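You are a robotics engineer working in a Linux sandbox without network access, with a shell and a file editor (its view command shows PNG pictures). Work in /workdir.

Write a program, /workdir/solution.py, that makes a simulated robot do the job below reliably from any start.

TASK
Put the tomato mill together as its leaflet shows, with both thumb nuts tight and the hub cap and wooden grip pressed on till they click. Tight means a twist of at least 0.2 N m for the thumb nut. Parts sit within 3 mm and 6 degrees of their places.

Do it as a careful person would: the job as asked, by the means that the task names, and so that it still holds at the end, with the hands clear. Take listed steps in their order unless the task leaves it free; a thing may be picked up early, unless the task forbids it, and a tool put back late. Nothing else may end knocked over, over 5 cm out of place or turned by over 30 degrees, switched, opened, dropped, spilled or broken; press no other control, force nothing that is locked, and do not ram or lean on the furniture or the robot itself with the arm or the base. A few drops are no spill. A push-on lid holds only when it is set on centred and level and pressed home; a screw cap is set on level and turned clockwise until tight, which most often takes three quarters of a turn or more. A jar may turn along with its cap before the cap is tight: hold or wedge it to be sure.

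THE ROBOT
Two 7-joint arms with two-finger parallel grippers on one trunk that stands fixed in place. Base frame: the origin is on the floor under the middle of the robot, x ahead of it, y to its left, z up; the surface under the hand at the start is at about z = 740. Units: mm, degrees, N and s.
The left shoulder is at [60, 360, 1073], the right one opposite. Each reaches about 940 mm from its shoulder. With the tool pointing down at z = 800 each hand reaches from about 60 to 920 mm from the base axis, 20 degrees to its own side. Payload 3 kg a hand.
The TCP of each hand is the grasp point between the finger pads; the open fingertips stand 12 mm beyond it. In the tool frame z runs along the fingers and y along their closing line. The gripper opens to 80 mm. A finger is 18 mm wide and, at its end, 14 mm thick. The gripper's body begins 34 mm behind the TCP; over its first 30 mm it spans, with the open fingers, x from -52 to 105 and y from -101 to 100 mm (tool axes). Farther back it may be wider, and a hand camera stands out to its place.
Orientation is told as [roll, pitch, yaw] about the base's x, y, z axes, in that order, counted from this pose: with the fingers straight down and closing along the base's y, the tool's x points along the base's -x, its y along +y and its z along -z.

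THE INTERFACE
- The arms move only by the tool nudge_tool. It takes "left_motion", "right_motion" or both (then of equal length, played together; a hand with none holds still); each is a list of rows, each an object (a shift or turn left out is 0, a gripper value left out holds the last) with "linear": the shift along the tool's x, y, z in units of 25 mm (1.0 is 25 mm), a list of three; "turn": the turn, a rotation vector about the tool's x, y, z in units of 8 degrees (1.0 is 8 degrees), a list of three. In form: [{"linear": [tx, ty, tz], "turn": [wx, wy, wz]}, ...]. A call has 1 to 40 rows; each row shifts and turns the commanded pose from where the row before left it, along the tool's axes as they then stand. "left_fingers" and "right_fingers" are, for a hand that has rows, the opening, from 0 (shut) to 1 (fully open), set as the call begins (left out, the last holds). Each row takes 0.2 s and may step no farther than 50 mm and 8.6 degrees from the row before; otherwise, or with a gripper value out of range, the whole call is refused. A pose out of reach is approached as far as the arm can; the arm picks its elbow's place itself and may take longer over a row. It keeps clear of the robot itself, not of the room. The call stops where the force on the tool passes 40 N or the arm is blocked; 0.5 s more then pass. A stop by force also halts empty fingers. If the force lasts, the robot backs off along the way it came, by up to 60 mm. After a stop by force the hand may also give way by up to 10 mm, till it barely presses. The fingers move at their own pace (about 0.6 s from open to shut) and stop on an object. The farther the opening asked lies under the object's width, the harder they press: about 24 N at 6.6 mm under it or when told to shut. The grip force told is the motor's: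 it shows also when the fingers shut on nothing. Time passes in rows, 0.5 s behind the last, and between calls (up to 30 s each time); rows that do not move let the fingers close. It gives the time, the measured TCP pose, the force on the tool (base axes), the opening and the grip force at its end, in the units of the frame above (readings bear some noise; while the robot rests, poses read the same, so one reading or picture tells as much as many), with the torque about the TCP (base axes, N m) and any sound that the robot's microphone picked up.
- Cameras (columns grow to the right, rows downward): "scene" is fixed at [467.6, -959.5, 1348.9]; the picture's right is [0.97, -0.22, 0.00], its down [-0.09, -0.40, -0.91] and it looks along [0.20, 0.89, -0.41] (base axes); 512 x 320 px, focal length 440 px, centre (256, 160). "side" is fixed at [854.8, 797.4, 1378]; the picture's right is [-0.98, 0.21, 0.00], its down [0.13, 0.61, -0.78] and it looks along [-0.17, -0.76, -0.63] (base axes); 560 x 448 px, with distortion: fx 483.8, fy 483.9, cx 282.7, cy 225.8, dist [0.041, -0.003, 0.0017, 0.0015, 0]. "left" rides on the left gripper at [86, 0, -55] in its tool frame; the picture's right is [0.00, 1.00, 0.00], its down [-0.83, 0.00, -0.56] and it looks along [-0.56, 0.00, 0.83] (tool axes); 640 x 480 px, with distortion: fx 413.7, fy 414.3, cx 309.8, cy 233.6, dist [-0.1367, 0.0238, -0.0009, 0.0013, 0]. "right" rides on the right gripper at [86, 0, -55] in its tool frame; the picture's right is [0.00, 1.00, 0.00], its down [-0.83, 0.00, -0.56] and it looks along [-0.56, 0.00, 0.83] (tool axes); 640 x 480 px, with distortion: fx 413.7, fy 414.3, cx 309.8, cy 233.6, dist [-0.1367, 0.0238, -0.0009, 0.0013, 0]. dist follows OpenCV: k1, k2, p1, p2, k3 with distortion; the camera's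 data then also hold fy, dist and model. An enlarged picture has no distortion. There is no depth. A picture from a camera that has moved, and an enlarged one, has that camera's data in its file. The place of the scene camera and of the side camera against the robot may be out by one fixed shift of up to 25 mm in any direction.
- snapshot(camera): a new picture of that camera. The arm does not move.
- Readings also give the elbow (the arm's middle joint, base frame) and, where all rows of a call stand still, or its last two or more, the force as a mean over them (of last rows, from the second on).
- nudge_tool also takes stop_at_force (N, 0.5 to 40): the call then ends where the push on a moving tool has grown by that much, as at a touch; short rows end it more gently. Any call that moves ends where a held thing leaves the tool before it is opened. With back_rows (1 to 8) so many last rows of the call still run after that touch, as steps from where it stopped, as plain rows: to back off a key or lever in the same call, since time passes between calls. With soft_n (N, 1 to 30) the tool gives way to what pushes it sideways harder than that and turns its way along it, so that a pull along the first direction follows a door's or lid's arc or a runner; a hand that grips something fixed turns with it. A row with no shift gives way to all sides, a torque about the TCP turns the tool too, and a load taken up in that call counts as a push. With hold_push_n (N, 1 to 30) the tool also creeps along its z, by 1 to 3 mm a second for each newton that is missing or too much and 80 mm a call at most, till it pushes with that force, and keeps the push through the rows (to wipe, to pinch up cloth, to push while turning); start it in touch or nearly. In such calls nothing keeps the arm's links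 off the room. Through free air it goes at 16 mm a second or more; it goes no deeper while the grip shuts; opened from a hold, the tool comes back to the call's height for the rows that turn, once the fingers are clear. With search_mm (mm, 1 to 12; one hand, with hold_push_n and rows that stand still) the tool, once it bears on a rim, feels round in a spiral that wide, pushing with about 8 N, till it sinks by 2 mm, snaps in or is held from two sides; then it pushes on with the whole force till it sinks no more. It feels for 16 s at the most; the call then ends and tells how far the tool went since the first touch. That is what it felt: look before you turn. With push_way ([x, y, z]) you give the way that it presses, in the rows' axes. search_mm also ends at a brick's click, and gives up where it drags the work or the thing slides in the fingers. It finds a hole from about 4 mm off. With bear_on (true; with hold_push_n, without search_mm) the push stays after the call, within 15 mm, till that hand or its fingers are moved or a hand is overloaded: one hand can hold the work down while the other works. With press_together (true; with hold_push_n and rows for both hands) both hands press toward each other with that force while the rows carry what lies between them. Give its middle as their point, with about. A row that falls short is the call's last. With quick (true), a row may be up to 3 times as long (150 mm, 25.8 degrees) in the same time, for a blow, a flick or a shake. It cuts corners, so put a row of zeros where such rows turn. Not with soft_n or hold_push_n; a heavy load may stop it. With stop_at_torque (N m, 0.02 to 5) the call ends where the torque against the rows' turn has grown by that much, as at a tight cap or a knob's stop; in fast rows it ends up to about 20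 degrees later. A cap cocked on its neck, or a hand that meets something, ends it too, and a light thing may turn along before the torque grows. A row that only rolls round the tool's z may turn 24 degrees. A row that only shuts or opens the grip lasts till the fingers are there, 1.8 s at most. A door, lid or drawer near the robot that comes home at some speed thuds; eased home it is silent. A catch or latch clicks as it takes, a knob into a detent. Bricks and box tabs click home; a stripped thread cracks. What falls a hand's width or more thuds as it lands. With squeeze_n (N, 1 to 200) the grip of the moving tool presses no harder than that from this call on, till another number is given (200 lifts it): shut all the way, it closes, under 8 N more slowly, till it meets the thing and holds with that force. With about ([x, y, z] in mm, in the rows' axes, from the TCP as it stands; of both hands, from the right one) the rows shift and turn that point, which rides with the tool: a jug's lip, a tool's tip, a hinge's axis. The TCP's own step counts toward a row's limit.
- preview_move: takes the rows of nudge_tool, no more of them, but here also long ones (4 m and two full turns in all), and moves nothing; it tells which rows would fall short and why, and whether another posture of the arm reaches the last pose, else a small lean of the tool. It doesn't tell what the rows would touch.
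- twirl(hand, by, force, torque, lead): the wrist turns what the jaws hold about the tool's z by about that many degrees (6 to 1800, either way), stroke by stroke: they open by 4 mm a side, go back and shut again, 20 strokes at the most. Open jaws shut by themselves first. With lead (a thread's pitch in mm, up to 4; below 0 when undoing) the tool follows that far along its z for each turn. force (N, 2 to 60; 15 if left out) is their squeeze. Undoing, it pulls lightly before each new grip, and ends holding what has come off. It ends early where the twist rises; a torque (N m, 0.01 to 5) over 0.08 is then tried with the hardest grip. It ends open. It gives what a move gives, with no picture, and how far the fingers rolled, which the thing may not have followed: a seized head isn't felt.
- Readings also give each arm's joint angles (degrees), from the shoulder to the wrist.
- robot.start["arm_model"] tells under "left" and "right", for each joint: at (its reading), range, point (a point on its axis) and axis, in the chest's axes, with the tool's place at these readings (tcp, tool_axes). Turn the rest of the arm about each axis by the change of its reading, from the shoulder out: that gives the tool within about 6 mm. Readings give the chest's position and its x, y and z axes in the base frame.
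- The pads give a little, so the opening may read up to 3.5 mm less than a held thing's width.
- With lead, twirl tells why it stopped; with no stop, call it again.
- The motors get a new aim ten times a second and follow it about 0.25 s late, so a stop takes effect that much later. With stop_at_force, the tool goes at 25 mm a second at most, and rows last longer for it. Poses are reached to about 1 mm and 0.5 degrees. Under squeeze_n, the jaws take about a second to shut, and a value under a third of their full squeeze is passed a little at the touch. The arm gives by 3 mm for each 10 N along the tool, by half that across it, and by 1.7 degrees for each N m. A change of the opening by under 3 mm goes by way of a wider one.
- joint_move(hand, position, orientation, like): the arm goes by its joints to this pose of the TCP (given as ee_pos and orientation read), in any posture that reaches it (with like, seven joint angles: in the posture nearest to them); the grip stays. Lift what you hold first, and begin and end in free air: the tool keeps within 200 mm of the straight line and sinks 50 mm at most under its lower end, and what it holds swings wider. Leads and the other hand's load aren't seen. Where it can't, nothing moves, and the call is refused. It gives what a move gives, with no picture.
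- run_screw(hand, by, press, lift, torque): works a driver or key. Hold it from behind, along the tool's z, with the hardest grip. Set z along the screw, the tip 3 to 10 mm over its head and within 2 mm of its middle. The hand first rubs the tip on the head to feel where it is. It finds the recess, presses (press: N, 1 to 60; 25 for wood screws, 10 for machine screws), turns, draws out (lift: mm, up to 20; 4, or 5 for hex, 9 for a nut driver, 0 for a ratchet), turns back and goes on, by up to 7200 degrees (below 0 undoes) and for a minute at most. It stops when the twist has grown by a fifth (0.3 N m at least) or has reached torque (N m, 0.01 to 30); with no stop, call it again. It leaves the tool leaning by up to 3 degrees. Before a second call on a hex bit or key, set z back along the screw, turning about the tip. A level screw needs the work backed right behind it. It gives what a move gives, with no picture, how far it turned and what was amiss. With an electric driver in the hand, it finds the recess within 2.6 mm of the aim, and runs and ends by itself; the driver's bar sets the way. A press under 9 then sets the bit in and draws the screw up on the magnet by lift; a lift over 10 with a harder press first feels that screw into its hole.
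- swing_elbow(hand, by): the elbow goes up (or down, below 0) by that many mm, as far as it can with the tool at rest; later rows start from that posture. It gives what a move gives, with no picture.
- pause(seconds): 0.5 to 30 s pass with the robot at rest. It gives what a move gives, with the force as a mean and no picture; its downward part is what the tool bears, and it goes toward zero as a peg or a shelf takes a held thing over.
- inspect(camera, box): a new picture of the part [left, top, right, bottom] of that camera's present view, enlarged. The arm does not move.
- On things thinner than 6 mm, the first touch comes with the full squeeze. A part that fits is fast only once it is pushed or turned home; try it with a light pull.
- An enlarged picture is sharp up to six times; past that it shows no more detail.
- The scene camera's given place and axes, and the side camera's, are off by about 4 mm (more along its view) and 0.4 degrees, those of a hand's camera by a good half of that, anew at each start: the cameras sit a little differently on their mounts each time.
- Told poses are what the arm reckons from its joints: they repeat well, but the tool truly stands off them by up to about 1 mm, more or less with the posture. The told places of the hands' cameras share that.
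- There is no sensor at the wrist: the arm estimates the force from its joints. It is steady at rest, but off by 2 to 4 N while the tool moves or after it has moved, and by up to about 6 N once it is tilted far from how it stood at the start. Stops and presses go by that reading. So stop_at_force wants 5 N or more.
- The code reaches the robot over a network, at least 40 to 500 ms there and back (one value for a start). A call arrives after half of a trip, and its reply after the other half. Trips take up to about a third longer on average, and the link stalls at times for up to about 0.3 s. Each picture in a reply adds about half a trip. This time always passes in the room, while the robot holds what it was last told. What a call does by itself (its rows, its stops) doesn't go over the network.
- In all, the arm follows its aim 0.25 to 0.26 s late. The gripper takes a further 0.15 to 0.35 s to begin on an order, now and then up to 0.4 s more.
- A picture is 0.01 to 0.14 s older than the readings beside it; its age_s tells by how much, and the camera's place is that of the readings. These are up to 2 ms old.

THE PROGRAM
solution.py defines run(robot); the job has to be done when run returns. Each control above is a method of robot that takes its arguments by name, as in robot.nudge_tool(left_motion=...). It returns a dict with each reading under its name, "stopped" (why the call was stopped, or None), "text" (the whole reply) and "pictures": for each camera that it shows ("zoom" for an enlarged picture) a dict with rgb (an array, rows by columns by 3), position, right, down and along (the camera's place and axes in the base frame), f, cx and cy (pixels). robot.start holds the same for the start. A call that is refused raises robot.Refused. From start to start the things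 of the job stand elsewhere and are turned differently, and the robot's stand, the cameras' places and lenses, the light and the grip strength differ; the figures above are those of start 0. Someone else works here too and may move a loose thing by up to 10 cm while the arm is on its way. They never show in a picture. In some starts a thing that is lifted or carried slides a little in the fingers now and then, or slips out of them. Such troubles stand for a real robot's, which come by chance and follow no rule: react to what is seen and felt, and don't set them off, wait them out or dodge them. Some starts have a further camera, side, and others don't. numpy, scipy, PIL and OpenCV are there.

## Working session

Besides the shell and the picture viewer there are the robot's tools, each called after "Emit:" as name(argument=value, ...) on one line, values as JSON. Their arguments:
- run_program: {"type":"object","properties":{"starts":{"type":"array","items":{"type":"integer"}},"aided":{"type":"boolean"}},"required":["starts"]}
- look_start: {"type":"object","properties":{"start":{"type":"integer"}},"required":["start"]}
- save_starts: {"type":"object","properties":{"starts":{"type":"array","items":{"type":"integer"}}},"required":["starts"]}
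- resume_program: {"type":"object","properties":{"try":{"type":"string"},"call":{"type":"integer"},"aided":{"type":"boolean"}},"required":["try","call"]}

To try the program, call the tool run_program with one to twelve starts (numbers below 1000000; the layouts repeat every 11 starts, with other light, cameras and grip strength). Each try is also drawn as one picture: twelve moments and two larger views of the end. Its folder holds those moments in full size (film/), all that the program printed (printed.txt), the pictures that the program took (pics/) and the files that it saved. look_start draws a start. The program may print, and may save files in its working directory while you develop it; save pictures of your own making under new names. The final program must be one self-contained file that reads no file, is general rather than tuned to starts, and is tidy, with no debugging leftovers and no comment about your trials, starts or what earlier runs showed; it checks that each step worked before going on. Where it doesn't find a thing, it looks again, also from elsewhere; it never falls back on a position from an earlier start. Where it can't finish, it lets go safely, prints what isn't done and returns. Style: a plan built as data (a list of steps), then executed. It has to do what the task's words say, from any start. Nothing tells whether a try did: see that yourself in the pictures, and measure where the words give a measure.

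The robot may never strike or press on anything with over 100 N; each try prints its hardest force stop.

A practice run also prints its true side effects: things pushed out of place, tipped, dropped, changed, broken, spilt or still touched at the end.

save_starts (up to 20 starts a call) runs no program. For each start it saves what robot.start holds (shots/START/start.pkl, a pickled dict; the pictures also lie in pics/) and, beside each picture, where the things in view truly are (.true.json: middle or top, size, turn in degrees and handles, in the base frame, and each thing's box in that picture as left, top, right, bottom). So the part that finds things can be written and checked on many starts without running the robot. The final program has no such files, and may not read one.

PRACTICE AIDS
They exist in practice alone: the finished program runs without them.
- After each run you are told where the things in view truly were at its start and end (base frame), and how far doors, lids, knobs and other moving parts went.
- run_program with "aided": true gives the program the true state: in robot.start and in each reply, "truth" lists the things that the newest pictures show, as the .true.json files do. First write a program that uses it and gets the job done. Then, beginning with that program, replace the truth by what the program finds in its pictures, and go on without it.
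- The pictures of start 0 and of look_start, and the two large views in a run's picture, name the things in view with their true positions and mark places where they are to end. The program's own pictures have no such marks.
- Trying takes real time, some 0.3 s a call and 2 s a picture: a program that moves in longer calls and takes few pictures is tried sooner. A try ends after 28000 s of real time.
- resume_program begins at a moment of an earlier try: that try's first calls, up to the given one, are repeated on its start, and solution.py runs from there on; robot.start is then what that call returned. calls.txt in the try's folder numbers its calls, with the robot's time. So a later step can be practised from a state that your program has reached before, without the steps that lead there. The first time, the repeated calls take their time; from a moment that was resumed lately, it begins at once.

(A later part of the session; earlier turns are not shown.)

```bash
cd /workdir && ls runs/020_start4/film | tail -4; for s in 4 9 10 12; do echo "== $s"; grep -E "twirl|holds_twist|stop_at_torque" runs/020_start$s/log.txt | sed -E "s/\{'by.*lead': 1.25\}//; s/ +/ /g; s/'fingers rolled: //; s/'strokes: //; s/stopped: the twist.*for'//; s/STOP the twist.*/TIGHT/; s/STOP stopped in row ([0-9]+).*/S\1/; s/\{'stop_at_torque': 0.3\}//" | grep -v "> holds" | cut -c1-130 | head -$([ $s = 4 ] && echo 26 || echo 9); done
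```

```text
08_969s.png
09_1277s.png
10_1581s.png
11_1774s.png
== 4
 749.6 #370 twirl [1090.0', 7'] (772.6,51.3,921.8) 40.9 T (0.05,0.01,-0.11) STOP None
 813.7 #372 twirl [900.0', 6'] (772.7,51.2,917.9) 40.9 T (-0.14,0.08,-0.05) STOP None
 883.3 #374 twirl [461.0', 8', '] (771.9,50.9,916.3) 40.8 T (0.01,0.11,0.04) TIGHT
 897.2 #377 . l 19  (773.8,49.4,916.1) (0.1,0.1,-56.0) F (-1.2,-2.7,0.9) T(0.04,0.11,0.05) w 26.2 
 898.6 #378 < holds_twist (0.0)
 969.3 #380 twirl [970.0', 6'] (771.9,50.7,916.9) 40.4 T (0.05,0.06,-0.03) STOP None
 984.0 #383 . l 19  (773.7,48.2,916.8) (-0.2,0.3,-55.9) F (-3.3,-3.9,-1.2) T(0.10,0.06,-0.13) w 26.2 
 985.5 #384 < holds_twist (0.0)
1065.7 #386 twirl [687.0', 8'] (772.3,50.1,917.1) 41.7 T (0.00,0.09,-0.03) STOP None
1080.0 #389 . l 19  (773.2,47.9,917.2) (-0.1,0.2,-55.8) F (-0.6,-4.5,0.8) T(0.07,0.23,0.04) w 26.2 
1081.9 #390 < holds_twist (0.0)
1162.3 #392 twirl [872.0', 7'] (773.0,51.4,919.8) 40.6 T (-0.09,0.09,0.02) STOP None
1176.7 #395 . l 19  (772.5,47.8,917.5) (0.1,0.0,-55.9) F (0.0,-3.8,0.2) T(-0.16,0.18,0.13) w 26.2 
1178.7 #396 < holds_twist (0.0)
1276.6 #416 twirl [900.0', 6'] (769.0,50.8,917.9) 40.9 T (0.06,0.01,-0.05) STOP None
1292.2 #419 . l 19  (771.5,47.8,917.5) (-0.1,0.1,-55.4) F (-3.2,-1.4,0.9) T(-0.02,0.01,0.17) w 26.2 
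1293.8 #420 < holds_twist (0.0)
1368.7 #422 twirl [900.0', 6'] (771.8,48.2,919.2) 40.9 T (0.11,0.09,-0.07) STOP None
1379.1 #425 . l 19  (771.2,49.3,915.9) (0.1,0.2,13.4) F (1.4,0.4,1.7) T(0.08,0.31,0.02) w 25.9 S3
1380.8 #426 < holds_twist (1.0)
1477.6 #448 twirl [1070.0', 7'] (788.2,204.2,921.1) 40.9 T (-0.25,-0.12,-0.13) STOP None
1541.4 #450 twirl [900.0', 6'] (788.6,204.0,916.2) 40.9 T (-0.17,0.10,-0.05) STOP None
1580.8 #452 twirl [283.0', 4', '] (787.6,203.7,917.7) 40.6 T (0.03,0.08,0.00) TIGHT
1593.8 #455 . l 19  (790.0,202.8,917.5) (0.1,0.3,-38.7) F (-1.3,-0.5,1.7) T(-0.06,0.19,-0.03) w 25.6 S17
1595.5 #456 < holds_twist (1.0)
== 9
 691.8 #325 twirl [1090.0', 7'] (767.3,37.5,921.0) 40.8 T (0.49,-0.01,0.11) STOP None
 757.3 #327 twirl [900.0', 6'] (767.4,37.6,916.8) 40.9 T (0.53,0.10,0.00) STOP None
 808.2 #329 twirl [389.0', 5', '] (767.1,37.5,917.5) 40.6 T (0.34,0.22,-0.07) TIGHT
 815.3 #332 . l 19  (768.2,37.2,917.3) (0.1,-0.1,8.6) F (0.5,-1.9,0.0) T(0.33,0.27,-0.22) w 25.4 S5
 817.0 #333 < holds_twist (1.0)
 916.5 #355 twirl [1070.0', 7'] (779.2,192.7,921.6) 40.8 T (0.28,0.32,-0.01) STOP None
 982.5 #357 twirl [900.0', 6'] (778.5,192.9,918.7) 40.8 T (0.59,0.13,-0.19) STOP None
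1033.5 #359 twirl [397.0', 5', '] (778.8,192.9,916.9) 40.6 T (0.26,0.21,-0.13) TIGHT
1040.8 #362 . l 19  (779.8,193.0,917.3) (0.0,-0.2,4.9) F (1.3,-0.2,0.2) T(0.28,0.27,-0.30) w 25.6 S5
== 10
 606.4 #347 twirl [1090.0', 7'] (769.4,40.4,921.7) 40.7 T (-0.32,-0.10,-0.08) STOP None
 670.2 #349 twirl [900.0', 6'] (769.2,40.7,917.1) 40.9 T (-0.26,-0.15,-0.06) STOP None
 736.3 #351 twirl [890.0', 6'] (767.4,40.8,916.3) 40.5 T (-0.19,0.01,0.00) STOP None
 750.9 #354 . l 19  (770.1,39.1,916.4) (-0.2,0.1,-55.8) F (-2.5,-1.0,1.7) T(-0.22,-0.05,-0.06) w 26.0 
 752.4 #355 < holds_twist (0.0)
 821.1 #357 twirl [900.0', 6'] (769.2,39.9,920.0) 41.2 T (-0.20,-0.11,-0.12) STOP None
 835.5 #360 . l 19  (768.3,38.8,916.6) (-0.1,0.1,-55.9) F (-0.7,-2.3,-0.5) T(-0.15,0.11,0.08) w 26.2 
 836.8 #361 < holds_twist (0.0)
 907.1 #363 twirl [900.0', 6'] (765.9,38.2,918.4) 40.9 T (-0.08,-0.12,-0.08) STOP None
== 12
 871.7 #494 twirl [1090.0', 7'] (772.7,49.3,921.4) 41.3 T (0.27,0.11,0.19) STOP None
 934.5 #496 twirl [890.0', 6'] (772.7,49.4,918.0) 40.9 T (-0.14,0.11,0.00) STOP None
 973.8 #498 twirl [245.0', 4', 'stopped: it turns too hard, or the strokes slip, at about 0.28 N m'] (772.9,49.8,916.5) 40.2 T (0.
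 981.0 #501 . l 19  (772.9,49.4,916.5) (0.0,-0.2,18.5) F (1.3,-1.0,-0.7) T(0.02,-0.03,0.07) w 25.9 S2
 982.4 #502 < holds_twist (1.0)
1073.0 #524 twirl [1080.0', 7'] (757.7,204.7,921.8) 40.9 T (0.29,-0.03,0.10) STOP None
1136.0 #526 twirl [900.0', 6'] (758.1,204.5,918.2) 40.9 T (0.11,0.09,0.15) STOP None
1173.4 #528 twirl [326.0', 4', '] (757.3,205.1,915.8) 40.9 T (0.17,-0.06,0.06) TIGHT
1183.7 #531 . l 19  (758.1,205.1,915.8) (-0.1,0.2,-8.0) F (-0.2,-0.3,-0.3) T(0.06,-0.12,-0.01) w 25.9 S8
```

View /workdir/runs/020_start4/film.png

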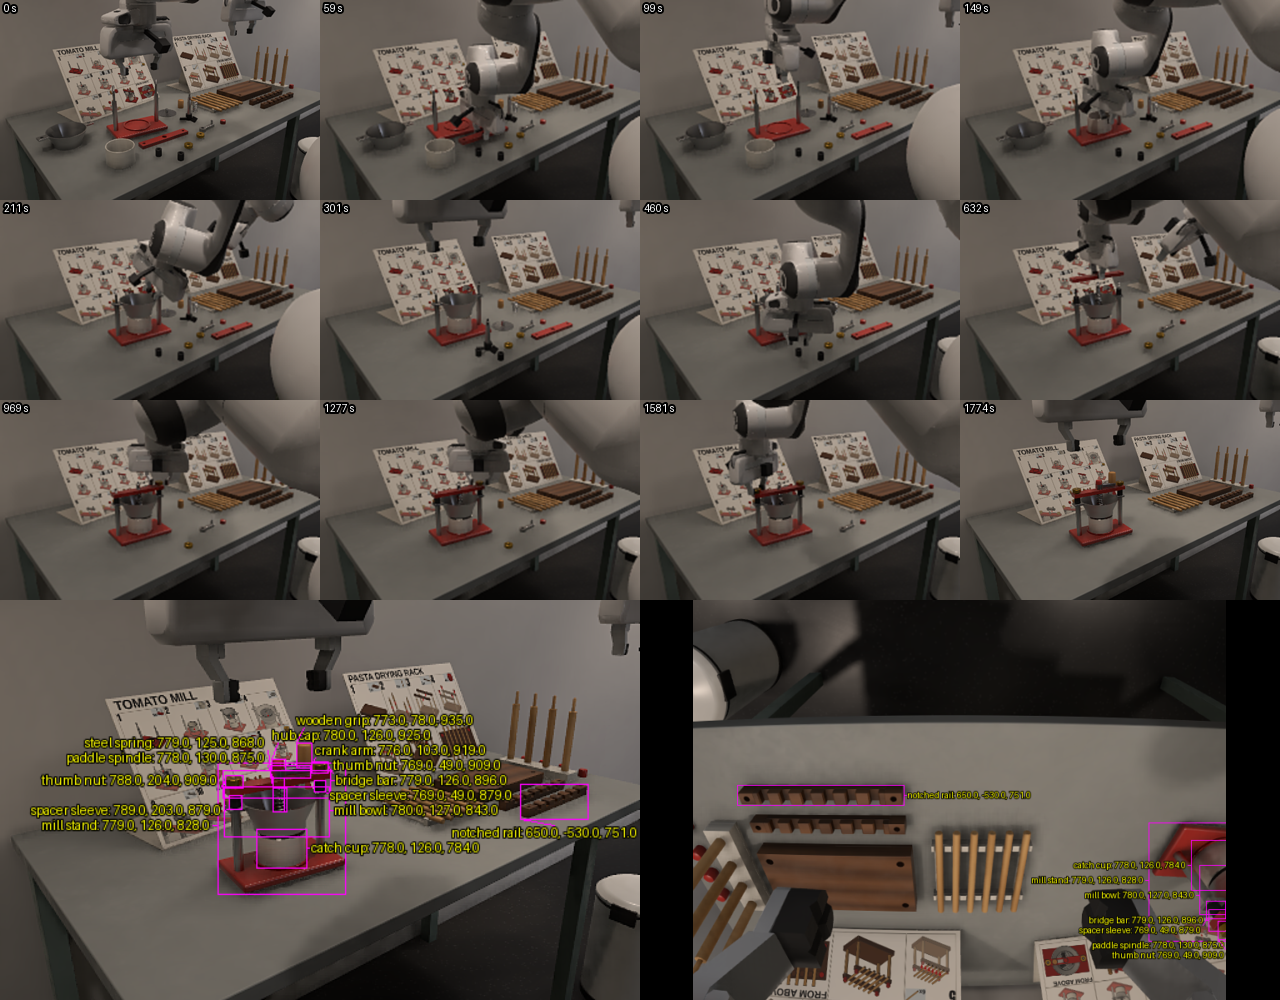

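```bash
cd /workdir; wc -l src/*; cat src/i_job.py
```

```text
   220 src/a_shapes.py
    51 src/b_models.py
   257 src/c_vision.py
    96 src/d_search.py
   152 src/e_hands.py
   137 src/f_parts.py
   149 src/g_bench.py
   195 src/h_planning.py
   689 src/i_job.py
  1946 total


# ---------------------------------------------------------------- the job

# A part goes on its guide, at a place in the guide's frame. It first meets the mill entry mm above that
# place and is let go drop mm above it. A long part halts on its way down, to be seen on both posts.
# Where a part catches, it is rubbed round and twisted by so many degrees.
Fitting = namedtuple("Fitting", "action kind guide at entry drop halt twist", defaults=(0, 0, 0))
# A part that can turn is set straight by pinching it where it belongs: at this place in the stand's
# frame, along a line at this angle to the posts' line, where it is so wide.
Pinch = namedtuple("Pinch", "action kind at line width")
Slide = namedtuple("Slide", "action kind")
PLAN = [
    Slide("draw_near", "stand"),
    Fitting("set_in", "cup", "stand", (0, 0, 18), entry=4),
    Fitting("set_in", "bowl", "stand", (0, 0, 78), entry=53, halt=43, twist=0.6),
    Fitting("set_in", "sieve", "bowl", (0, 0, 3), entry=20),
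    Fitting("set_in", "spindle", "sieve", (0, 0, 3), entry=28),
    Fitting("set_in", "sleeve", "stand", (POST, 0, 128), entry=48),
    Fitting("set_in", "sleeve", "stand", (-POST, 0, 128), entry=48),
    Fitting("set_in", "spring", "spindle", (0, 0, 24), entry=78, drop=9),
    Fitting("set_in", "bridge", "stand", (0, 0, 150), entry=36, halt=18, twist=0.6),
    Fitting("screw_on", "nut", "stand", (POST, 0, 162), entry=14, drop=7),
    Fitting("screw_on", "nut", "stand", (-POST, 0, 162), entry=14, drop=7),
    Pinch("true_up", "spindle", (0, 0, 179), line=120, width=10.2),
    Fitting("set_in", "crank", "spindle", (0, 0, 81.5), entry=21, twist=7),
    Fitting("press_on", "cap", "spindle", (0, 0, 94), entry=8),
    Fitting("press_on", "grip", "crank", (CRANK, 0, 12), entry=16),
    Pinch("true_up", "crank", (CRANK, 0, 207), line=90, width=24.5),
]
TRIES = 8           # for each step
TIGHT = 0.3         # N m, with a margin for the wrist's rough reading
PITCH = 1.25        # of the posts' thread
# Where the hands look from: over the near half of the table, and then down on its far half.
SURVEYS = [[(side, tool_pose((640, y, 1040), 0, (0, 8, 0))) for side, y in ((0, 300), (0, 130), (1, -20), (1, -190))],
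           [(side, tool_pose((x, y, 1030), yaw, (0, -30, 0)))
            for side, x, y, yaw in ((0, 810, 340, -175), (0, 790, 130, -180), (1, 760, 0, 190), (1, 790, -200, 180))]]


def few(points, count=40):
    return points[::len(points) // count + 1]


def best_fit(results):
    return max(results, key=lambda result: result.quality)


class Job:
    def __init__(self, robot):
        readings = dict(robot.start)
        self.hands = self.left, self.right = [Hand(robot, name, readings) for name in ("left", "right")]
        self.bench, self.troubles = Bench(), (Trouble, robot.Refused)

    # ------------------------------------------------------------ moving and looking

    def other(self, hand):
        return self.right if hand is self.left else self.left

    def travel(self, hand, goal, opening=None):
        """Bring the hand over the goal."""
        options = {} if opening is None else {hand.name + "_fingers": min(opening / 80, 1.0)}
        poses = route(hand, goal, self.bench.relief([hand.held]))
        if options and hand.aim[2, 3] < poses[0][2, 3] - 20:
            hand.move(poses[:1])
        hand.move(poses, 25 if hand.held else 45, **options)

    def park(self, hand):
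        if np.linalg.norm((hand.aim - hand.home)[:3, 3]) > 30:
            self.travel(hand, hand.home, 80)

    def take_lookout(self, hand, targets, bodies, beside=False):
        """Bring an empty hand to where it sees the targets; tells whether it could."""
        relief = self.bench.relief([self.other(hand).held], np.vstack([points for points, _ in targets]))
        for tool in lookouts(hand, self.other(hand), targets, bodies, relief, beside)[:6]:
            poses = route(hand, tool, relief)
            if hand.can_follow(poses[:-1:3] + [poses[-1], tool]):
                self.travel(hand, tool, 80)
                hand.move([tool])
                return True
        return False

    def look(self, hand, points=None):
        view = hand.look(points)
        view.blockers = self.other(hand).bodies()
        return view

    def look_round(self, hand):
        gone = self.bench.recheck([self.look(hand)])
        if gone:
            raise Trouble("the " + " and the ".join(part.kind for part in gone) + " can't be seen where last found")

    def look_close(self, hand, part):
        result = self.bench.refit(part, [self.look(hand, part.points())])
        if not result.good and (result.quality < 0.3 or flat((result.pose - part.pose)[:3, 3]) > 3):
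            part.lose(part.pose)
            raise Trouble(f"the {part.kind} can't be seen where last found")
        self.bench.put(part, result.pose)

    def see_held(self, hand, view):
        """Find how the part sits in the fingers; it may have slid down or swung in them."""
        part = hand.held
        sag = 1.5 if part.width < 6 else 0.6
        spread = (1, sag * 0.6, 3, sag, 2.5, 1.5 if part.period else 0)

        def fit_after(slid, swung):
            T = raised(hand.tool @ pose(turn=swung * Y) @ hand.grasp, -slid)
            result = fit([(part.shape, T)], [view], spread, self.bench.bodies([part]), (4, 1.5, 1), hand.tool)
            return result._replace(edges=result.edges - 0.006 * (slid + abs(swung)))

        result = best_fit(fit_after(slid, 0) for slid in (0, 5, 10))
        if result.quality < 0.45:
            result = best_fit([result] + [fit_after(slid, swung) for slid in (0, 5) for swung in (-18, -12, -6, 6, 12, 18)])
        if result.quality > 0.3:
            hand.grasp = inverse(hand.tool) @ result.pose
        return result.quality > 0.25

    # ------------------------------------------------------------ finding the parts

    def calibrate(self, hand, views):
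        hand.grey = np.mean([table_grey(view) for view in views], 0)
        mount, found = find_mount(views)
        hand.mount = mount if found > 0.65 else CAMERA
        for view in views:
            view.grey = hand.grey
            view.mount_at(hand.mount)

    def survey(self, step):
        """Look the table over from above; look closer, and again from elsewhere, while a part is missing."""
        bench, views = self.bench, []
        for stops in SURVEYS:
            for side, goal in stops:
                hand = self.hands[side]
                self.park(self.other(hand))
                self.travel(hand, goal, 80)
                views.append(self.look(hand))
            for hand in self.hands:
                if hand.grey is None:
                    self.calibrate(hand, [view for view in views if view.hand == hand.name])
            bench.recheck(views)
            sweeps = [Sweep(views, *AREA, cell) for cell in (1.5, 3)]
            if bench.table is None:
                bench.search(sweeps)
            if bench.table is None and len(bench.known()) > 5:
                bench.read_table(views[:4])
            for part in bench.missing():
                self.track_down(part, sweeps, step)
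            if not bench.missing():
                break
        if not bench.mapped and len(bench.known()) > 5:
            bench.read_table(views[:4])

    def track_down(self, part, sweeps, step):
        """Take a close look at the places where a missing part may be, its guide among them."""
        bench = self.bench
        sightings = bench.sightings(part, sweeps, part.rest_poses())
        if part is bench.stand and sightings and sightings[0].fit.quality > 0.33:
            bench.put(part, sightings[0].fit.pose)
        looks = [(sighting.merit, functools.partial(self.seek_on_table, part, sighting.fit.pose))
                 for sighting in sightings[:3] if sighting.merit > 0.4]
        if part.kind == step.kind and isinstance(step, Fitting):
            looks.append((0.65, functools.partial(self.seek_on_guide, part, step)))
        for _, seek in sorted(looks, key=lambda look: -look[0]):
            if part.pose is None and bench.stand.pose is not None:
                seek()

    def seek_on_table(self, part, T):
        points = part.points(T)
        for hand in sorted(self.hands, key=lambda hand: flat(T[:3, 3] - hand.shoulder)):
            self.park(self.other(hand))
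            if self.take_lookout(hand, [(few(points), [])], self.bench.bodies()):
                result = self.bench.turned_best(part, [self.look(hand, np.vstack([points - 8, points + 8]))], T)
                return self.bench.put(part, result.pose) if result.good else part.lose(T)

    def seek_on_guide(self, part, step):
        views, _ = self.views_of(step, part, raised(self.seat(step), step.entry / 2), self.face_seat(step, part))
        angles = range(0, part.period, 10) if part.period in (120, 360) else [0]
        result = best_fit(self.fit_on_guide(step, part, views, angle) for angle in angles)
        crown = result.pose[2, 3] + 0.6 * part.shape.high[2]
        top = fit([(part.shape, result.pose)], views, [0.5] * 6, self.bench.mill_bodies(), (1.5, 1),
                  near=lambda points: points[:, 2] > crown)
        if result.good and top.good:
            part.pose = result.pose

    # ------------------------------------------------------------ picking up and putting down

    def pick(self, part, hold):
        hand, part.pose = hold.hand, hold.start
        self.park(self.other(hand))
        self.travel(hand, raised(backed(hold.tool), 27), part.width + SPARE)
        self.look_round(hand)
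        hand.move([raised(backed(part.pose @ hold.grasp), 27)])
        self.look_close(hand, part)
        tool = part.pose @ hold.grasp
        hand.move([raised(backed(tool), 27), raised(backed(tool), 8)], 12)
        hand.feel(backed(tool), 9, 5) or hand.feel(tool, 9, 5)
        if np.linalg.norm((hand.aim - tool)[:3, 3]) > 2.5:
            hand.move([backed(hand.aim)], 10)
            raise Trouble(f"the fingers met something on their way to the {part.kind}")
        hand.fingers(0)
        if abs((closed := hand.width) - part.width) > 3:
            hand.fingers(part.width + SPARE)
            hand.move([backed(hand.aim)], 10)
            part.lose(part.pose)
            raise Trouble(f"the fingers closed to {closed} mm on the {part.kind}")
        hand.held, hand.grasp, part.clicked = part, inverse(hold.grasp), False
        if not self.lift(hand):
            self.let_go(hand)
            raise Trouble(f"the {part.kind} is stuck")
        self.see_held(hand, self.look(hand, part.points(hand.tool @ hand.grasp)))

    def lift(self, hand):
        """Lift the held part off the table, or ease it off the mill; tells whether it came free."""
        points = hand.held.points(hand.tool @ hand.grasp)
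        rise = max(-Relief(self.bench.mill_points()).gap(points, 2), 0) + 14
        top = raised(hand.aim, rise)
        for _ in range(3):
            if not hand.feel(top, 14, 4):
                return True
            hand.rub(raised(hand.aim, 1), 1.2, 1)
        return False

    def let_go(self, hand):
        """Open the fingers and draw them back; the part is taken to stay where it is."""
        part, hand.held = hand.held, None
        part.pose = hand.tool @ hand.grasp
        hand.fingers(part.width + SPARE)
        hand.move([backed(hand.aim), raised(backed(hand.aim), 27)], 10)

    def free_spot(self, hand):
        """A spot for the held part, where it stands the right way up if that can be done."""
        part = hand.held
        places = Places(self.bench, Room(self.bench, part), self.left, NOTHING, True)
        hold = Hold(0, hand, inverse(hand.grasp), None, hand.aim, set())
        for rank in range(len(part.rests)):
            if (spot := places.best(hold, rank)).cost < np.inf:
                return spot
        raise Trouble(f"there is no free spot for the {part.kind}")

    def set_down(self, hand, spot):
        part = hand.held
        tool = raised(spot.tool, TABLE - part.shape.bottom(spot.tool @ hand.grasp))
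        self.travel(hand, raised(tool, 12))
        hand.move([raised(tool, 12)], 20)
        if not hand.feel(raised(tool, -6)):
            raise Trouble(f"the {part.kind} didn't meet the table")
        hand.feel(raised(hand.aim, 0.5), 20)
        self.let_go(hand)
        part.pose = spot.settled

    def gets_there(self, hand, tool):
        easy = hand.strain(tool) == 0 and tilt_of(tool) > 150
        return easy or hand.can_follow([raised(hand.aim, max(HIGH - hand.aim[2, 3], 0)),
                                        raised(backed(tool), HIGH - tool[2, 3]), backed(tool), tool])

    def plan_shift(self, part, reserved, anywhere):
        """A hold by which the part can be taken to a spot, and that spot: as near upright as may be."""
        for rank, clearing in itertools.product(range(len(part.rests)), (False, True)):
            room = Room(self.bench, part, clearing)
            places, plans = Places(self.bench, room, self.left, reserved, anywhere), []
            holds = sorted((hold for hand in self.hands for hold in room.holds(hand, part.pose)),
                           key=lambda hold: hold.cost + toll(hold.others))
            holds = (hold for hold in holds
                     if set_downs(part, inverse(hold.grasp), rank) and self.gets_there(hold.hand, hold.tool))
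            for tried, hold in enumerate(itertools.islice(holds, 8)):
                spot = places.best(hold, rank)
                plans += [(hold, spot)] * int(spot.cost < np.inf)
                if plans and tried >= 2:
                    break
            if plans:
                return min(plans, key=lambda plan: plan[0].cost + plan[1].cost)
        raise Trouble(f"neither hand can get at the {part.kind}")

    def shift(self, part, reserved=NOTHING, depth=0):
        """Take a part to a free spot outside the reserved space, first clearing what is in the way."""
        for _ in range(3):
            hold, spot = self.plan_shift(part, reserved, depth > 0)
            if not spot.others:
                self.pick(part, hold)
                return self.set_down(hold.hand, spot)
            if depth < 3:
                for other in sorted(spot.others, key=lambda other: -other.shape.high[2]):
                    self.shift(other, np.vstack([reserved, spot.room]), depth + 1)
        raise Trouble(f"the way to the {part.kind} can't be cleared")

    # ------------------------------------------------------------ putting a part on the mill

    def seat(self, step):
        return self.bench.fitted(step.guide).pose @ pose(step.at)

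    def plan_fit(self, part, step):
        """The easiest way for the left hand to take the part to its seat: cost, hold and the seat's turn."""
        hand, room, seat = self.left, Room(self.bench, part), self.seat(step)
< truncated lines 304-402 >
...d.tool)
        T = result.pose if result.good else T
        if part.kind == "bowl":     # its round body drowns out its ears
            ears = fit([(part.shape, T)], views, (0.4, 0.4, 0.4, 0.3, 0.3, 4), others(), (7, 2, 1), T,
                       lambda points: np.linalg.norm((points - T[:3, 3])[:, :2], axis=1) > 65)
            T = ears.pose if ears.good else T
        return inverse(hand.tool) @ T

    def lower(self, step, goal):
        """Lower the tool to the goal, rubbing the part free where it catches; tells whether it got there."""
        hand, rubs, last = self.left, 0, np.inf
        for _ in range(3 if step.halt else 8):
            hand.feel(raised(goal, 0 if step.kind == "spring" else -2.5))
            short = hand.tool[2, 3] - goal[2, 3]
            rubs, last = rubs + 1 if last - short < 2 else 0, short
            if short < (3.5 if step.action == "press_on" else 1.8) or "snap" in hand.heard:
                return True
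            if rubs > 1:
                break
            hand.rub(raised(goal, short - 2.5), 1.5 + 0.6 * rubs, step.twist)
        return False

    def bring_on(self, step):
        """Carry the step's part over its seat and lower it there; the left hand still holds it."""
        hand, turn = self.left, pose(turn=(0, 0, self.fetch(step)))
        part, hover, hand.heard = hand.held, step.entry - step.drop + 7, ""
        goal = lambda: raised(self.seat(step) @ turn, step.drop)
        over = raised(goal(), hover + 6) @ inverse(hand.grasp)
        self.travel(hand, over)
        hand.move([over], 12)
        watchers = self.watch(step, part) if part.shape.radius > 55 else [hand]
        for attempt in range(6):
            grasp = self.line_up(step, watchers)
            above, beside = self.gap(part, hand.tool @ grasp, goal())
            if -4 < above < (4.5 if step.action == "press_on" else 2) and beside < 2.7:
                return watchers
            tool = goal() @ inverse(grasp)
            if attempt == 5 or np.linalg.norm(lean_of(tool) - lean_of(over)) > 12 or hand.strain(tool) == np.inf:
                break
            height = hover if attempt == 3 else min(above + 3, hover)
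            if attempt:
                hand.feel(raised(hand.aim, max(tool[2, 3] + height - hand.aim[2, 3], 1)), 12)
                hand.aim = hand.tool
            hand.move([raised(tool, height)], 4)
            if attempt == 0:
                hand.move([raised(tool, height - 3)], 2)
            halt = step.halt if height > step.halt + 7 else 0
            if not self.lower(step, raised(tool, halt)) and len(watchers) == 1:
                watchers = self.watch(step, part)
            if "snap" in hand.heard:
                return watchers
        raise Trouble(f"the {part.kind} doesn't go home")

    def fit_on_guide(self, step, part, views, angle):
        """The best fit of the part, so turned, at its seat or caught anywhere above it."""
        spread, seat = (1.5, 1.5, 2, 1.5, 1.5, 4 if part.period else 0), self.seat(step) @ pose(turn=angle * Z)
        results = [fit([(part.shape, raised(seat, height))], views, spread, self.bench.mill_bodies(), (3.5, 1.2, 0.8))
                   for height in range(0, step.entry + 5, 5)]
        return max(results, key=lambda result: result.quality + 0.08 * (result is results[0]))

    def sits(self, step, part, T, slack=0):
        """Whether the part, in the pose T, is at the step's seat or at most slack mm above."""
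        T = part.turned_over(T) if part.flips and T[2, 2] < 0 else T
        above, beside = self.gap(part, T, nudged(self.seat(step), turn=self.turn_from_seat(step, T) * Z))
        return -4 < above < slack + (6 if part.kind == "spring" else 2.8) and beside < 3.5       # coils look alike

    def turn_from_seat(self, step, T):
        return heading(T[:3, 0]) - heading(self.seat(step)[:3, 0])

    def lying_on(self, step, slack=0):
        """The loose part that is already at this step's seat, if there is one."""
        return next((part for part in self.bench.loose()
                     if part.kind == step.kind and self.sits(step, part, part.pose, slack)), None)

    def confirm(self, step, part, watchers):
        """See that the part, let go, sits in its place, and note it as fitted."""
        angle = self.turn_from_seat(step, part.pose) if part.period else 0
        part.pose = None
        views, _ = self.views_of(step, part, self.seat(step) @ pose(turn=angle * Z), watchers)
        result = self.fit_on_guide(step, part, views, angle)
        if result.quality < 0.25 or not self.sits(step, part, result.pose):
            raise Trouble(f"the {part.kind} isn't seen sitting in its place")
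        turn = wrap(self.turn_from_seat(step, result.pose), part.period) if part.period else 0
        part.pose = nudged(self.seat(step), (result.pose - self.seat(step))[:3, 3] * (1, 1, 0), turn * Z)
        part.fitted = True

    def face_seat(self, step, part):
        """Bring the empty left hand to where it sees the step's seat; tells the hands that see it."""
        self.park(self.right)
        if not self.take_lookout(self.left, [(few(part.points(self.seat(step))), [])], self.bench.mill_bodies()):
            raise Trouble(f"there is no view of the {part.kind}'s place")
        return [self.left]

    # ------------------------------------------------------------ the steps

    def plan_drag(self):
        """How to slide the stand, by its ring, till the left hand can work upright over both posts.

        Tells the tool's pose, the shift, the space that is swept and the loose parts that lie in it.
        """
        hand, stand, relief = self.left, self.bench.stand, self.bench.relief()
        posts = apply(stand.pose, [(POST, 0, 0), (-POST, 0, 0)]) - hand.shoulder
        if max(flat(post) for post in posts) < 784:
            return None, np.zeros(3), stand.points(), []
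        options = []
        for angle in heading(-posts.mean(0)) + np.arange(-48, 49, 12):
            way = towards(angle)
            far = next(far for far in range(5, 302) if far > 300 or max(flat(post + far * way) for post in posts) < 774)
            swept = np.vstack([stand.points() + way * share * far for share in np.linspace(0, 1, 6)])
            tree = cKDTree(swept[:, :2])
            others = [part for part in self.bench.loose() if tree.query(part.points()[:, :2])[0].min() < 9]
            if tree.query(self.bench.clutter[:, :2])[0].min(initial=np.inf) > 9:
                for flip in (90, -90):
                    tool = tool_pose(stand.pose[:3, 3] + 45.1 * way + 31 * Z, angle + flip)
                    cost = awkwardness(hand, raised(tool, 5), stand.width, relief) + far
                    options.append((cost + toll(others) / 2, tool, far * way, swept, others))
        best = min(options, key=lambda option: option[0], default=[np.inf])
        if best[0] == np.inf:
            raise Trouble("the stand can't be slid nearer")
        return best[1:]

    def walled_in(self, part):
        """Whether the growing mill will keep the hands from a part that they can get at now."""
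        if flat(part.middle() - self.bench.mill[:3, 3] - self.bench.slide) > 110 + 1.1 * part.shape.radius:
            return False
        rooms = (Room(self.bench, part, True, later) for later in (False, True))
        now, later = (min((hold.cost for hand in self.hands for hold in room.holds(hand, part.pose)), default=1e3)
                      for room in rooms)
        return later > now + 40

    def draw_near(self, step):
        for _ in range(8):
            tool, self.bench.slide, swept, others = self.plan_drag()
            others += [part for part in self.bench.loose() if not others and self.walled_in(part)]
            if others:
                self.shift(others[0], swept, 1)
            elif tool is not None:
                self.drag(inverse(self.bench.stand.pose) @ tool, self.bench.slide)
            else:
                return
        raise Trouble("the stand doesn't come near enough")

    def drag(self, grasp, way):
        hand, stand = self.left, self.bench.stand
        self.park(self.right)
        self.travel(hand, raised(stand.pose @ grasp, 60), 22)
        self.look_round(hand)
        hand.move([raised(stand.pose @ grasp, 60)])
        self.look_close(hand, stand)
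        tool = stand.pose @ grasp
        hand.move([raised(tool, 60), raised(tool, 10)], 15)
        hand.feel(raised(tool, -6))
        if abs(hand.tool[2, 3] - tool[2, 3]) < 3:
            hand.feel(raised(hand.aim, 0.8), 20)
            hand.fingers(0)
            if 2 < hand.width < 7:
                hand.feel(nudged(hand.aim, way), 25, 4)
            hand.fingers(22)
        self.bench.put(stand, nudged(stand.pose, (hand.tool - tool)[:3, 3] * (1, 1, 0)))
        hand.move([raised(hand.aim, 60)], 15)
        self.travel(hand, hand.aim)
        views = [self.look(hand)]
        result = best_fit(self.bench.refit(stand, views, nudged(stand.pose, turn=angle * Z)) for angle in (0, -4, 4))
        if not result.good:
            stand.pose = None
            raise Trouble("the stand can't be seen where it was slid to")
        self.bench.put(stand, result.pose)

    def set_in(self, step):
        if part := self.lying_on(step):
            watchers = self.face_seat(step, part)
        else:
            watchers, part = self.bring_on(step), self.left.held
            self.let_go(self.left)
        self.confirm(step, part, watchers)

    def press_on(self, step):
        hand = self.left
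        if (part := self.lying_on(step)) and part.clicked:
            return self.confirm(step, part, self.face_seat(step, part))
        watchers, part = self.bring_on(step), hand.held
        for force in (12, 20, 30):
            if "snap" not in hand.heard:
                hand.feel(raised(hand.aim, -12), force, 1.5)
        part.clicked = "snap" in hand.heard
        if not part.clicked:
            raise Trouble(f"the {part.kind} doesn't click")
        self.let_go(hand)
        self.confirm(step, part, watchers)

    def screw_on(self, step):
        hand = self.left
        if part := self.lying_on(step, step.drop):
            self.park(self.right)
            over = tool_pose(self.seat(step)[:3, 3] + 60 * Z, -40)
            self.travel(hand, over, part.width + SPARE)
            hand.move([over])
            self.views_of(step, part, part.pose, [hand])
        else:
            self.bring_on(step)
            part, hand.held = hand.held, None
            part.pose = hand.tool @ hand.grasp
            hand.fingers(part.width + 8)
            self.park(self.right)
        seat, yaw, height = self.seat(step)[:3, 3], yaw_of(hand.aim), part.pose[2, 3]
        for _ in range(6):
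            hand.move([tool_pose((*seat[:2], max(height, seat[2]) + 15), yaw)], 4)
            reply = hand.call("twirl", hand=hand.name, by=1800, force=15, torque=TIGHT, lead=PITCH)
            hand.aim, yaw = hand.tool, yaw_of(hand.tool)
            height -= PITCH * reply["fingers rolled"] / 360
            if (reply["stopped"] or height < seat[2] - 1.5) and self.holds_twist(part, seat + 15 * Z):
                break
        else:
            hand.move([raised(hand.aim, 45)], 10)
            part.pose = None
            raise Trouble("the nut doesn't get tight")
        hand.move([raised(hand.aim, 45)], 10)
        self.confirm(step, part, [hand])

    def holds_twist(self, part, at):
        """Twist a nut clockwise with the hardest grip; tells whether it resists as a tight one does."""
        hand = self.left
        hand.move([tool_pose(at, 20)], 4)
        hand.fingers(0)
        gripped = abs(hand.width - part.width) < 3
        resists = gripped and hand.follow([nudged(hand.aim, turn=-angle * Z) for angle in range(4, 80, 4)],
                                          stop_at_torque=TIGHT)
        hand.fingers(part.width + SPARE)
        return "torque" in (resists or "")

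    def true_up(self, step):
        hand, part = self.left, self.bench.fitted(step.kind)
        place = lambda: tool_pose(apply(self.bench.mill, step.at), heading(self.bench.mill[:3, 0]) + step.line - 90)
        self.park(self.right)
        self.travel(hand, raised(place(), 45), step.width + SPARE + 6)
        hand.move([raised(place(), 45)])
        turn, tool = self.askew(part), place()
        hand.move([raised(tool, 30)], 8)
        if not hand.feel(tool, 8, 3):
            hand.fingers(0)
            if abs(hand.width - step.width) < 2:
                part.pose = nudged(part.pose, turn=-turn * Z)
            hand.fingers(step.width + SPARE)
        hand.move([raised(tool, 45)], 10)
        if abs(self.askew(part)) > 5:
            raise Trouble(f"the {part.kind} doesn't stay straight")

    def askew(self, part):
        """By how many degrees a part on the mill is seen to be turned from where it belongs."""
        view = self.look(self.left, part.points())
        result = self.bench.refit(self.bench.stand, [view])
        if result.edges < 0.28:
            raise Trouble("the mill can't be seen where last found")
        self.bench.put(self.bench.stand, result.pose)
        self.refit_rider(part, view)
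        return wrap(heading(part.pose[:3, 0]) - heading(self.bench.mill[:3, 0]), part.period)

    # ------------------------------------------------------------ carrying the plan out

    def clear_hands(self):
        """Put what the hands hold on the table; a part that is stuck on the mill is left there."""
        if not self.right.held:
            self.park(self.right)
        for hand in self.hands:
            if hand.held and self.lift(hand):
                self.park(self.other(hand))
                self.set_down(hand, self.free_spot(hand))
            elif hand.held:
                self.let_go(hand)

    def carry_out(self, step):
        """Do a step, taking stock anew after each trouble; tells whether it got done."""
        for attempt in range(TRIES):
            try:
                if attempt or self.bench.table is None:
                    self.clear_hands()
                    self.survey(step)
                if self.bench.stand.pose is None or self.bench.table is None:
                    raise Trouble("the stand can't be found")
                getattr(self, step.action)(step)
                return True
            except self.troubles as trouble:
                print(f"{step.kind}: {trouble}")
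        return False

    def finish(self):
        """Leave the hands empty and clear of the table."""
        for action in (self.clear_hands, lambda: self.park(self.right), lambda: self.park(self.left)):
            try:
                action()
            except self.troubles as trouble:
                print(trouble)


def run(robot):
    job = Job(robot)
    undone = list(itertools.dropwhile(job.carry_out, PLAN))
    job.finish()
    print("Not done: " + ", ".join(step.kind for step in undone) if undone else "The mill is put together.")
```

```bash
cd /workdir; sed -n 300,405p src/i_job.py
```

```text
                                  + 0.3 * abs(wrap(yaw_of(tool) + 40)))
                cost = (hold.cost + costs[key] + 0.08 * abs(hand.yaw(tool) - hand.yaw(hold.tool))
                        + 0.02 * flat((hold.tool - seat)[:3, 3]))
                best = min(best, (cost, hold, angle), key=lambda option: option[0])
        return best

    def fetch(self, step):
        """Get a part for this step into the left hand; tells the turn with which it is to sit."""
        for _ in range(5):
            parts = [part for part in self.bench.loose() if part.kind == step.kind]
            if not parts:
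                raise Trouble(f"no {step.kind} can be found")
            cost, hold, angle, part = min(((*self.plan_fit(part, step), part) for part in parts), key=lambda plan: plan[0])
            if cost < np.inf:
                self.pick(part, hold)
                return angle
            self.shift(max(parts, key=lambda part: (part.upright(), -flat(part.middle() - self.left.shoulder))))
        raise Trouble(f"the {step.kind} can't be brought to hand")

    def contact(self, step, part):
        """A test for points that lie near the last stretch of the part's way to its seat."""
        tree = cKDTree(np.vstack([part.points(raised(self.seat(step), height))
                                  for height in np.linspace(step.drop, step.entry, 4)]))
        return lambda points: tree.query(points, distance_upper_bound=22)[0] < 22

    def watch(self, step, part):
        """Send the right hand to where it sees the part and its guide from the side; tells the hands that see them."""
        guide, held = self.bench.fitted(step.guide), (part.shape, self.left.tool @ self.left.grasp)
        spots = guide.points()[self.contact(step, part)(guide.points())]
        targets = [(few(spots[spots[:, 2] > spots[:, 2].max() - 25]), [held]),
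                   (few(part.points(held[1])), [(guide.shape, guide.pose)])]
        bodies = self.bench.bodies(self.bench.loose() + [guide]) + self.left.bodies()
        try:
            if self.take_lookout(self.right, targets, bodies, beside=True):
                return self.hands
        except self.troubles:
            self.park(self.right)
        return [self.left]

    def views_of(self, step, part, T, watchers):
        """Close views of the part at about T and of its guide, each shifted so that the guide lies as believed."""
        bench, guide = self.bench, self.bench.fitted(step.guide)
        points = np.vstack([part.points(T), guide.points()[self.contact(step, part)(guide.points())]])
        points = np.vstack([points + 12 * way for way in (X, -X, Y, -Y, Z, -2 * Z)])
        views = [self.look(hand, points) for hand in watchers]
        if self.left.held:
            if not self.see_held(self.left, views[0]):
                raise Trouble(f"the {part.kind} can't be made out between the fingers")
            T = self.left.tool @ self.left.grasp
        cover, kept = [(part.shape, T)], []
        rest = lambda: bench.bodies(bench.loose() + [guide])
        for view in views:
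            first = view is views[0]
            whole = fit([(guide.shape, guide.pose)] + rest(), [view], (2.5, 2.5, 0.3 if first else 2, 0, 0, 0.4),
                        cover, (7, 2.5, 1.2))
            if whole.edges < 0.28:
                if first:
                    raise Trouble("the mill can't be seen where last found")
                continue
            if first:
                bench.put(bench.stand, whole.pose @ inverse(guide.pose) @ bench.mill)
                if guide is not bench.stand:
                    self.refit_rider(guide, view, cover)
            else:
                view.shift(guide.pose @ inverse(whole.pose))
            close = fit([(guide.shape, guide.pose)], [view], (1, 1, 0.7, 0, 0, 0.3), cover + rest(), (2.5, 1, 0.7),
                        near=self.contact(step, part))
            if close.edges > 0.35:
                view.shift(guide.pose @ inverse(close.pose))
            kept.append(view)
        return kept, T

    def refit_rider(self, part, view, cover=()):
        """Follow a fitted part within the play that it has on the mill."""
        others = self.bench.bodies(self.bench.loose() + [part]) + list(cover)
        result = fit([(part.shape, part.pose)], [view], (1, 1, 0.3, 0, 0, 5 if part.period else 0), others, (4, 1.5, 1))
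        if result.good:
            part.pose = slid_to(part.pose, result.pose)
        return result.good

    def gap(self, part, T, goal):
        """How far the part in the pose T stands above the goal at most, and how far beside it."""
        off = part.points(T) - part.points(goal)
        beside = np.linalg.norm(off[:, :2], axis=1).max() if part.period else flat((T - goal)[:3, 3])
        return off[:, 2].max(), beside

    def line_up(self, step, watchers):
        """Measure the held part against its guide, so that the grasp tells the tool's pose for the seat."""
        hand, part, others = self.left, self.left.held, self.bench.mill_bodies
        views, T = self.views_of(step, part, hand.tool @ hand.grasp, watchers)
        spread = (1.5, 1.5, 2, 0.4 if part.shape.radius < 30 else 1, 1.2, 1 if part.period else 0)
        result = fit([(part.shape, T)], views, spread, others(), (3, 1.2, 0.8), hand.tool)
        T = result.pose if result.good else T
        if part.kind == "bowl":     # its round body drowns out its ears
            ears = fit([(part.shape, T)], views, (0.4, 0.4, 0.4, 0.3, 0.3, 4), others(), (7, 2, 1), T,
                       lambda points: np.linalg.norm((points - T[:3, 3])[:, :2], axis=1) > 65)
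            T = ears.pose if ears.good else T
        return inverse(hand.tool) @ T

    def lower(self, step, goal):
        """Lower the tool to the goal, rubbing the part free where it catches; tells whether it got there."""
        hand, rubs, last = self.left, 0, np.inf
        for _ in range(3 if step.halt else 8):
            hand.feel(raised(goal, 0 if step.kind == "spring" else -2.5))
            short = hand.tool[2, 3] - goal[2, 3]
            rubs, last = rubs + 1 if last - short < 2 else 0, short
```

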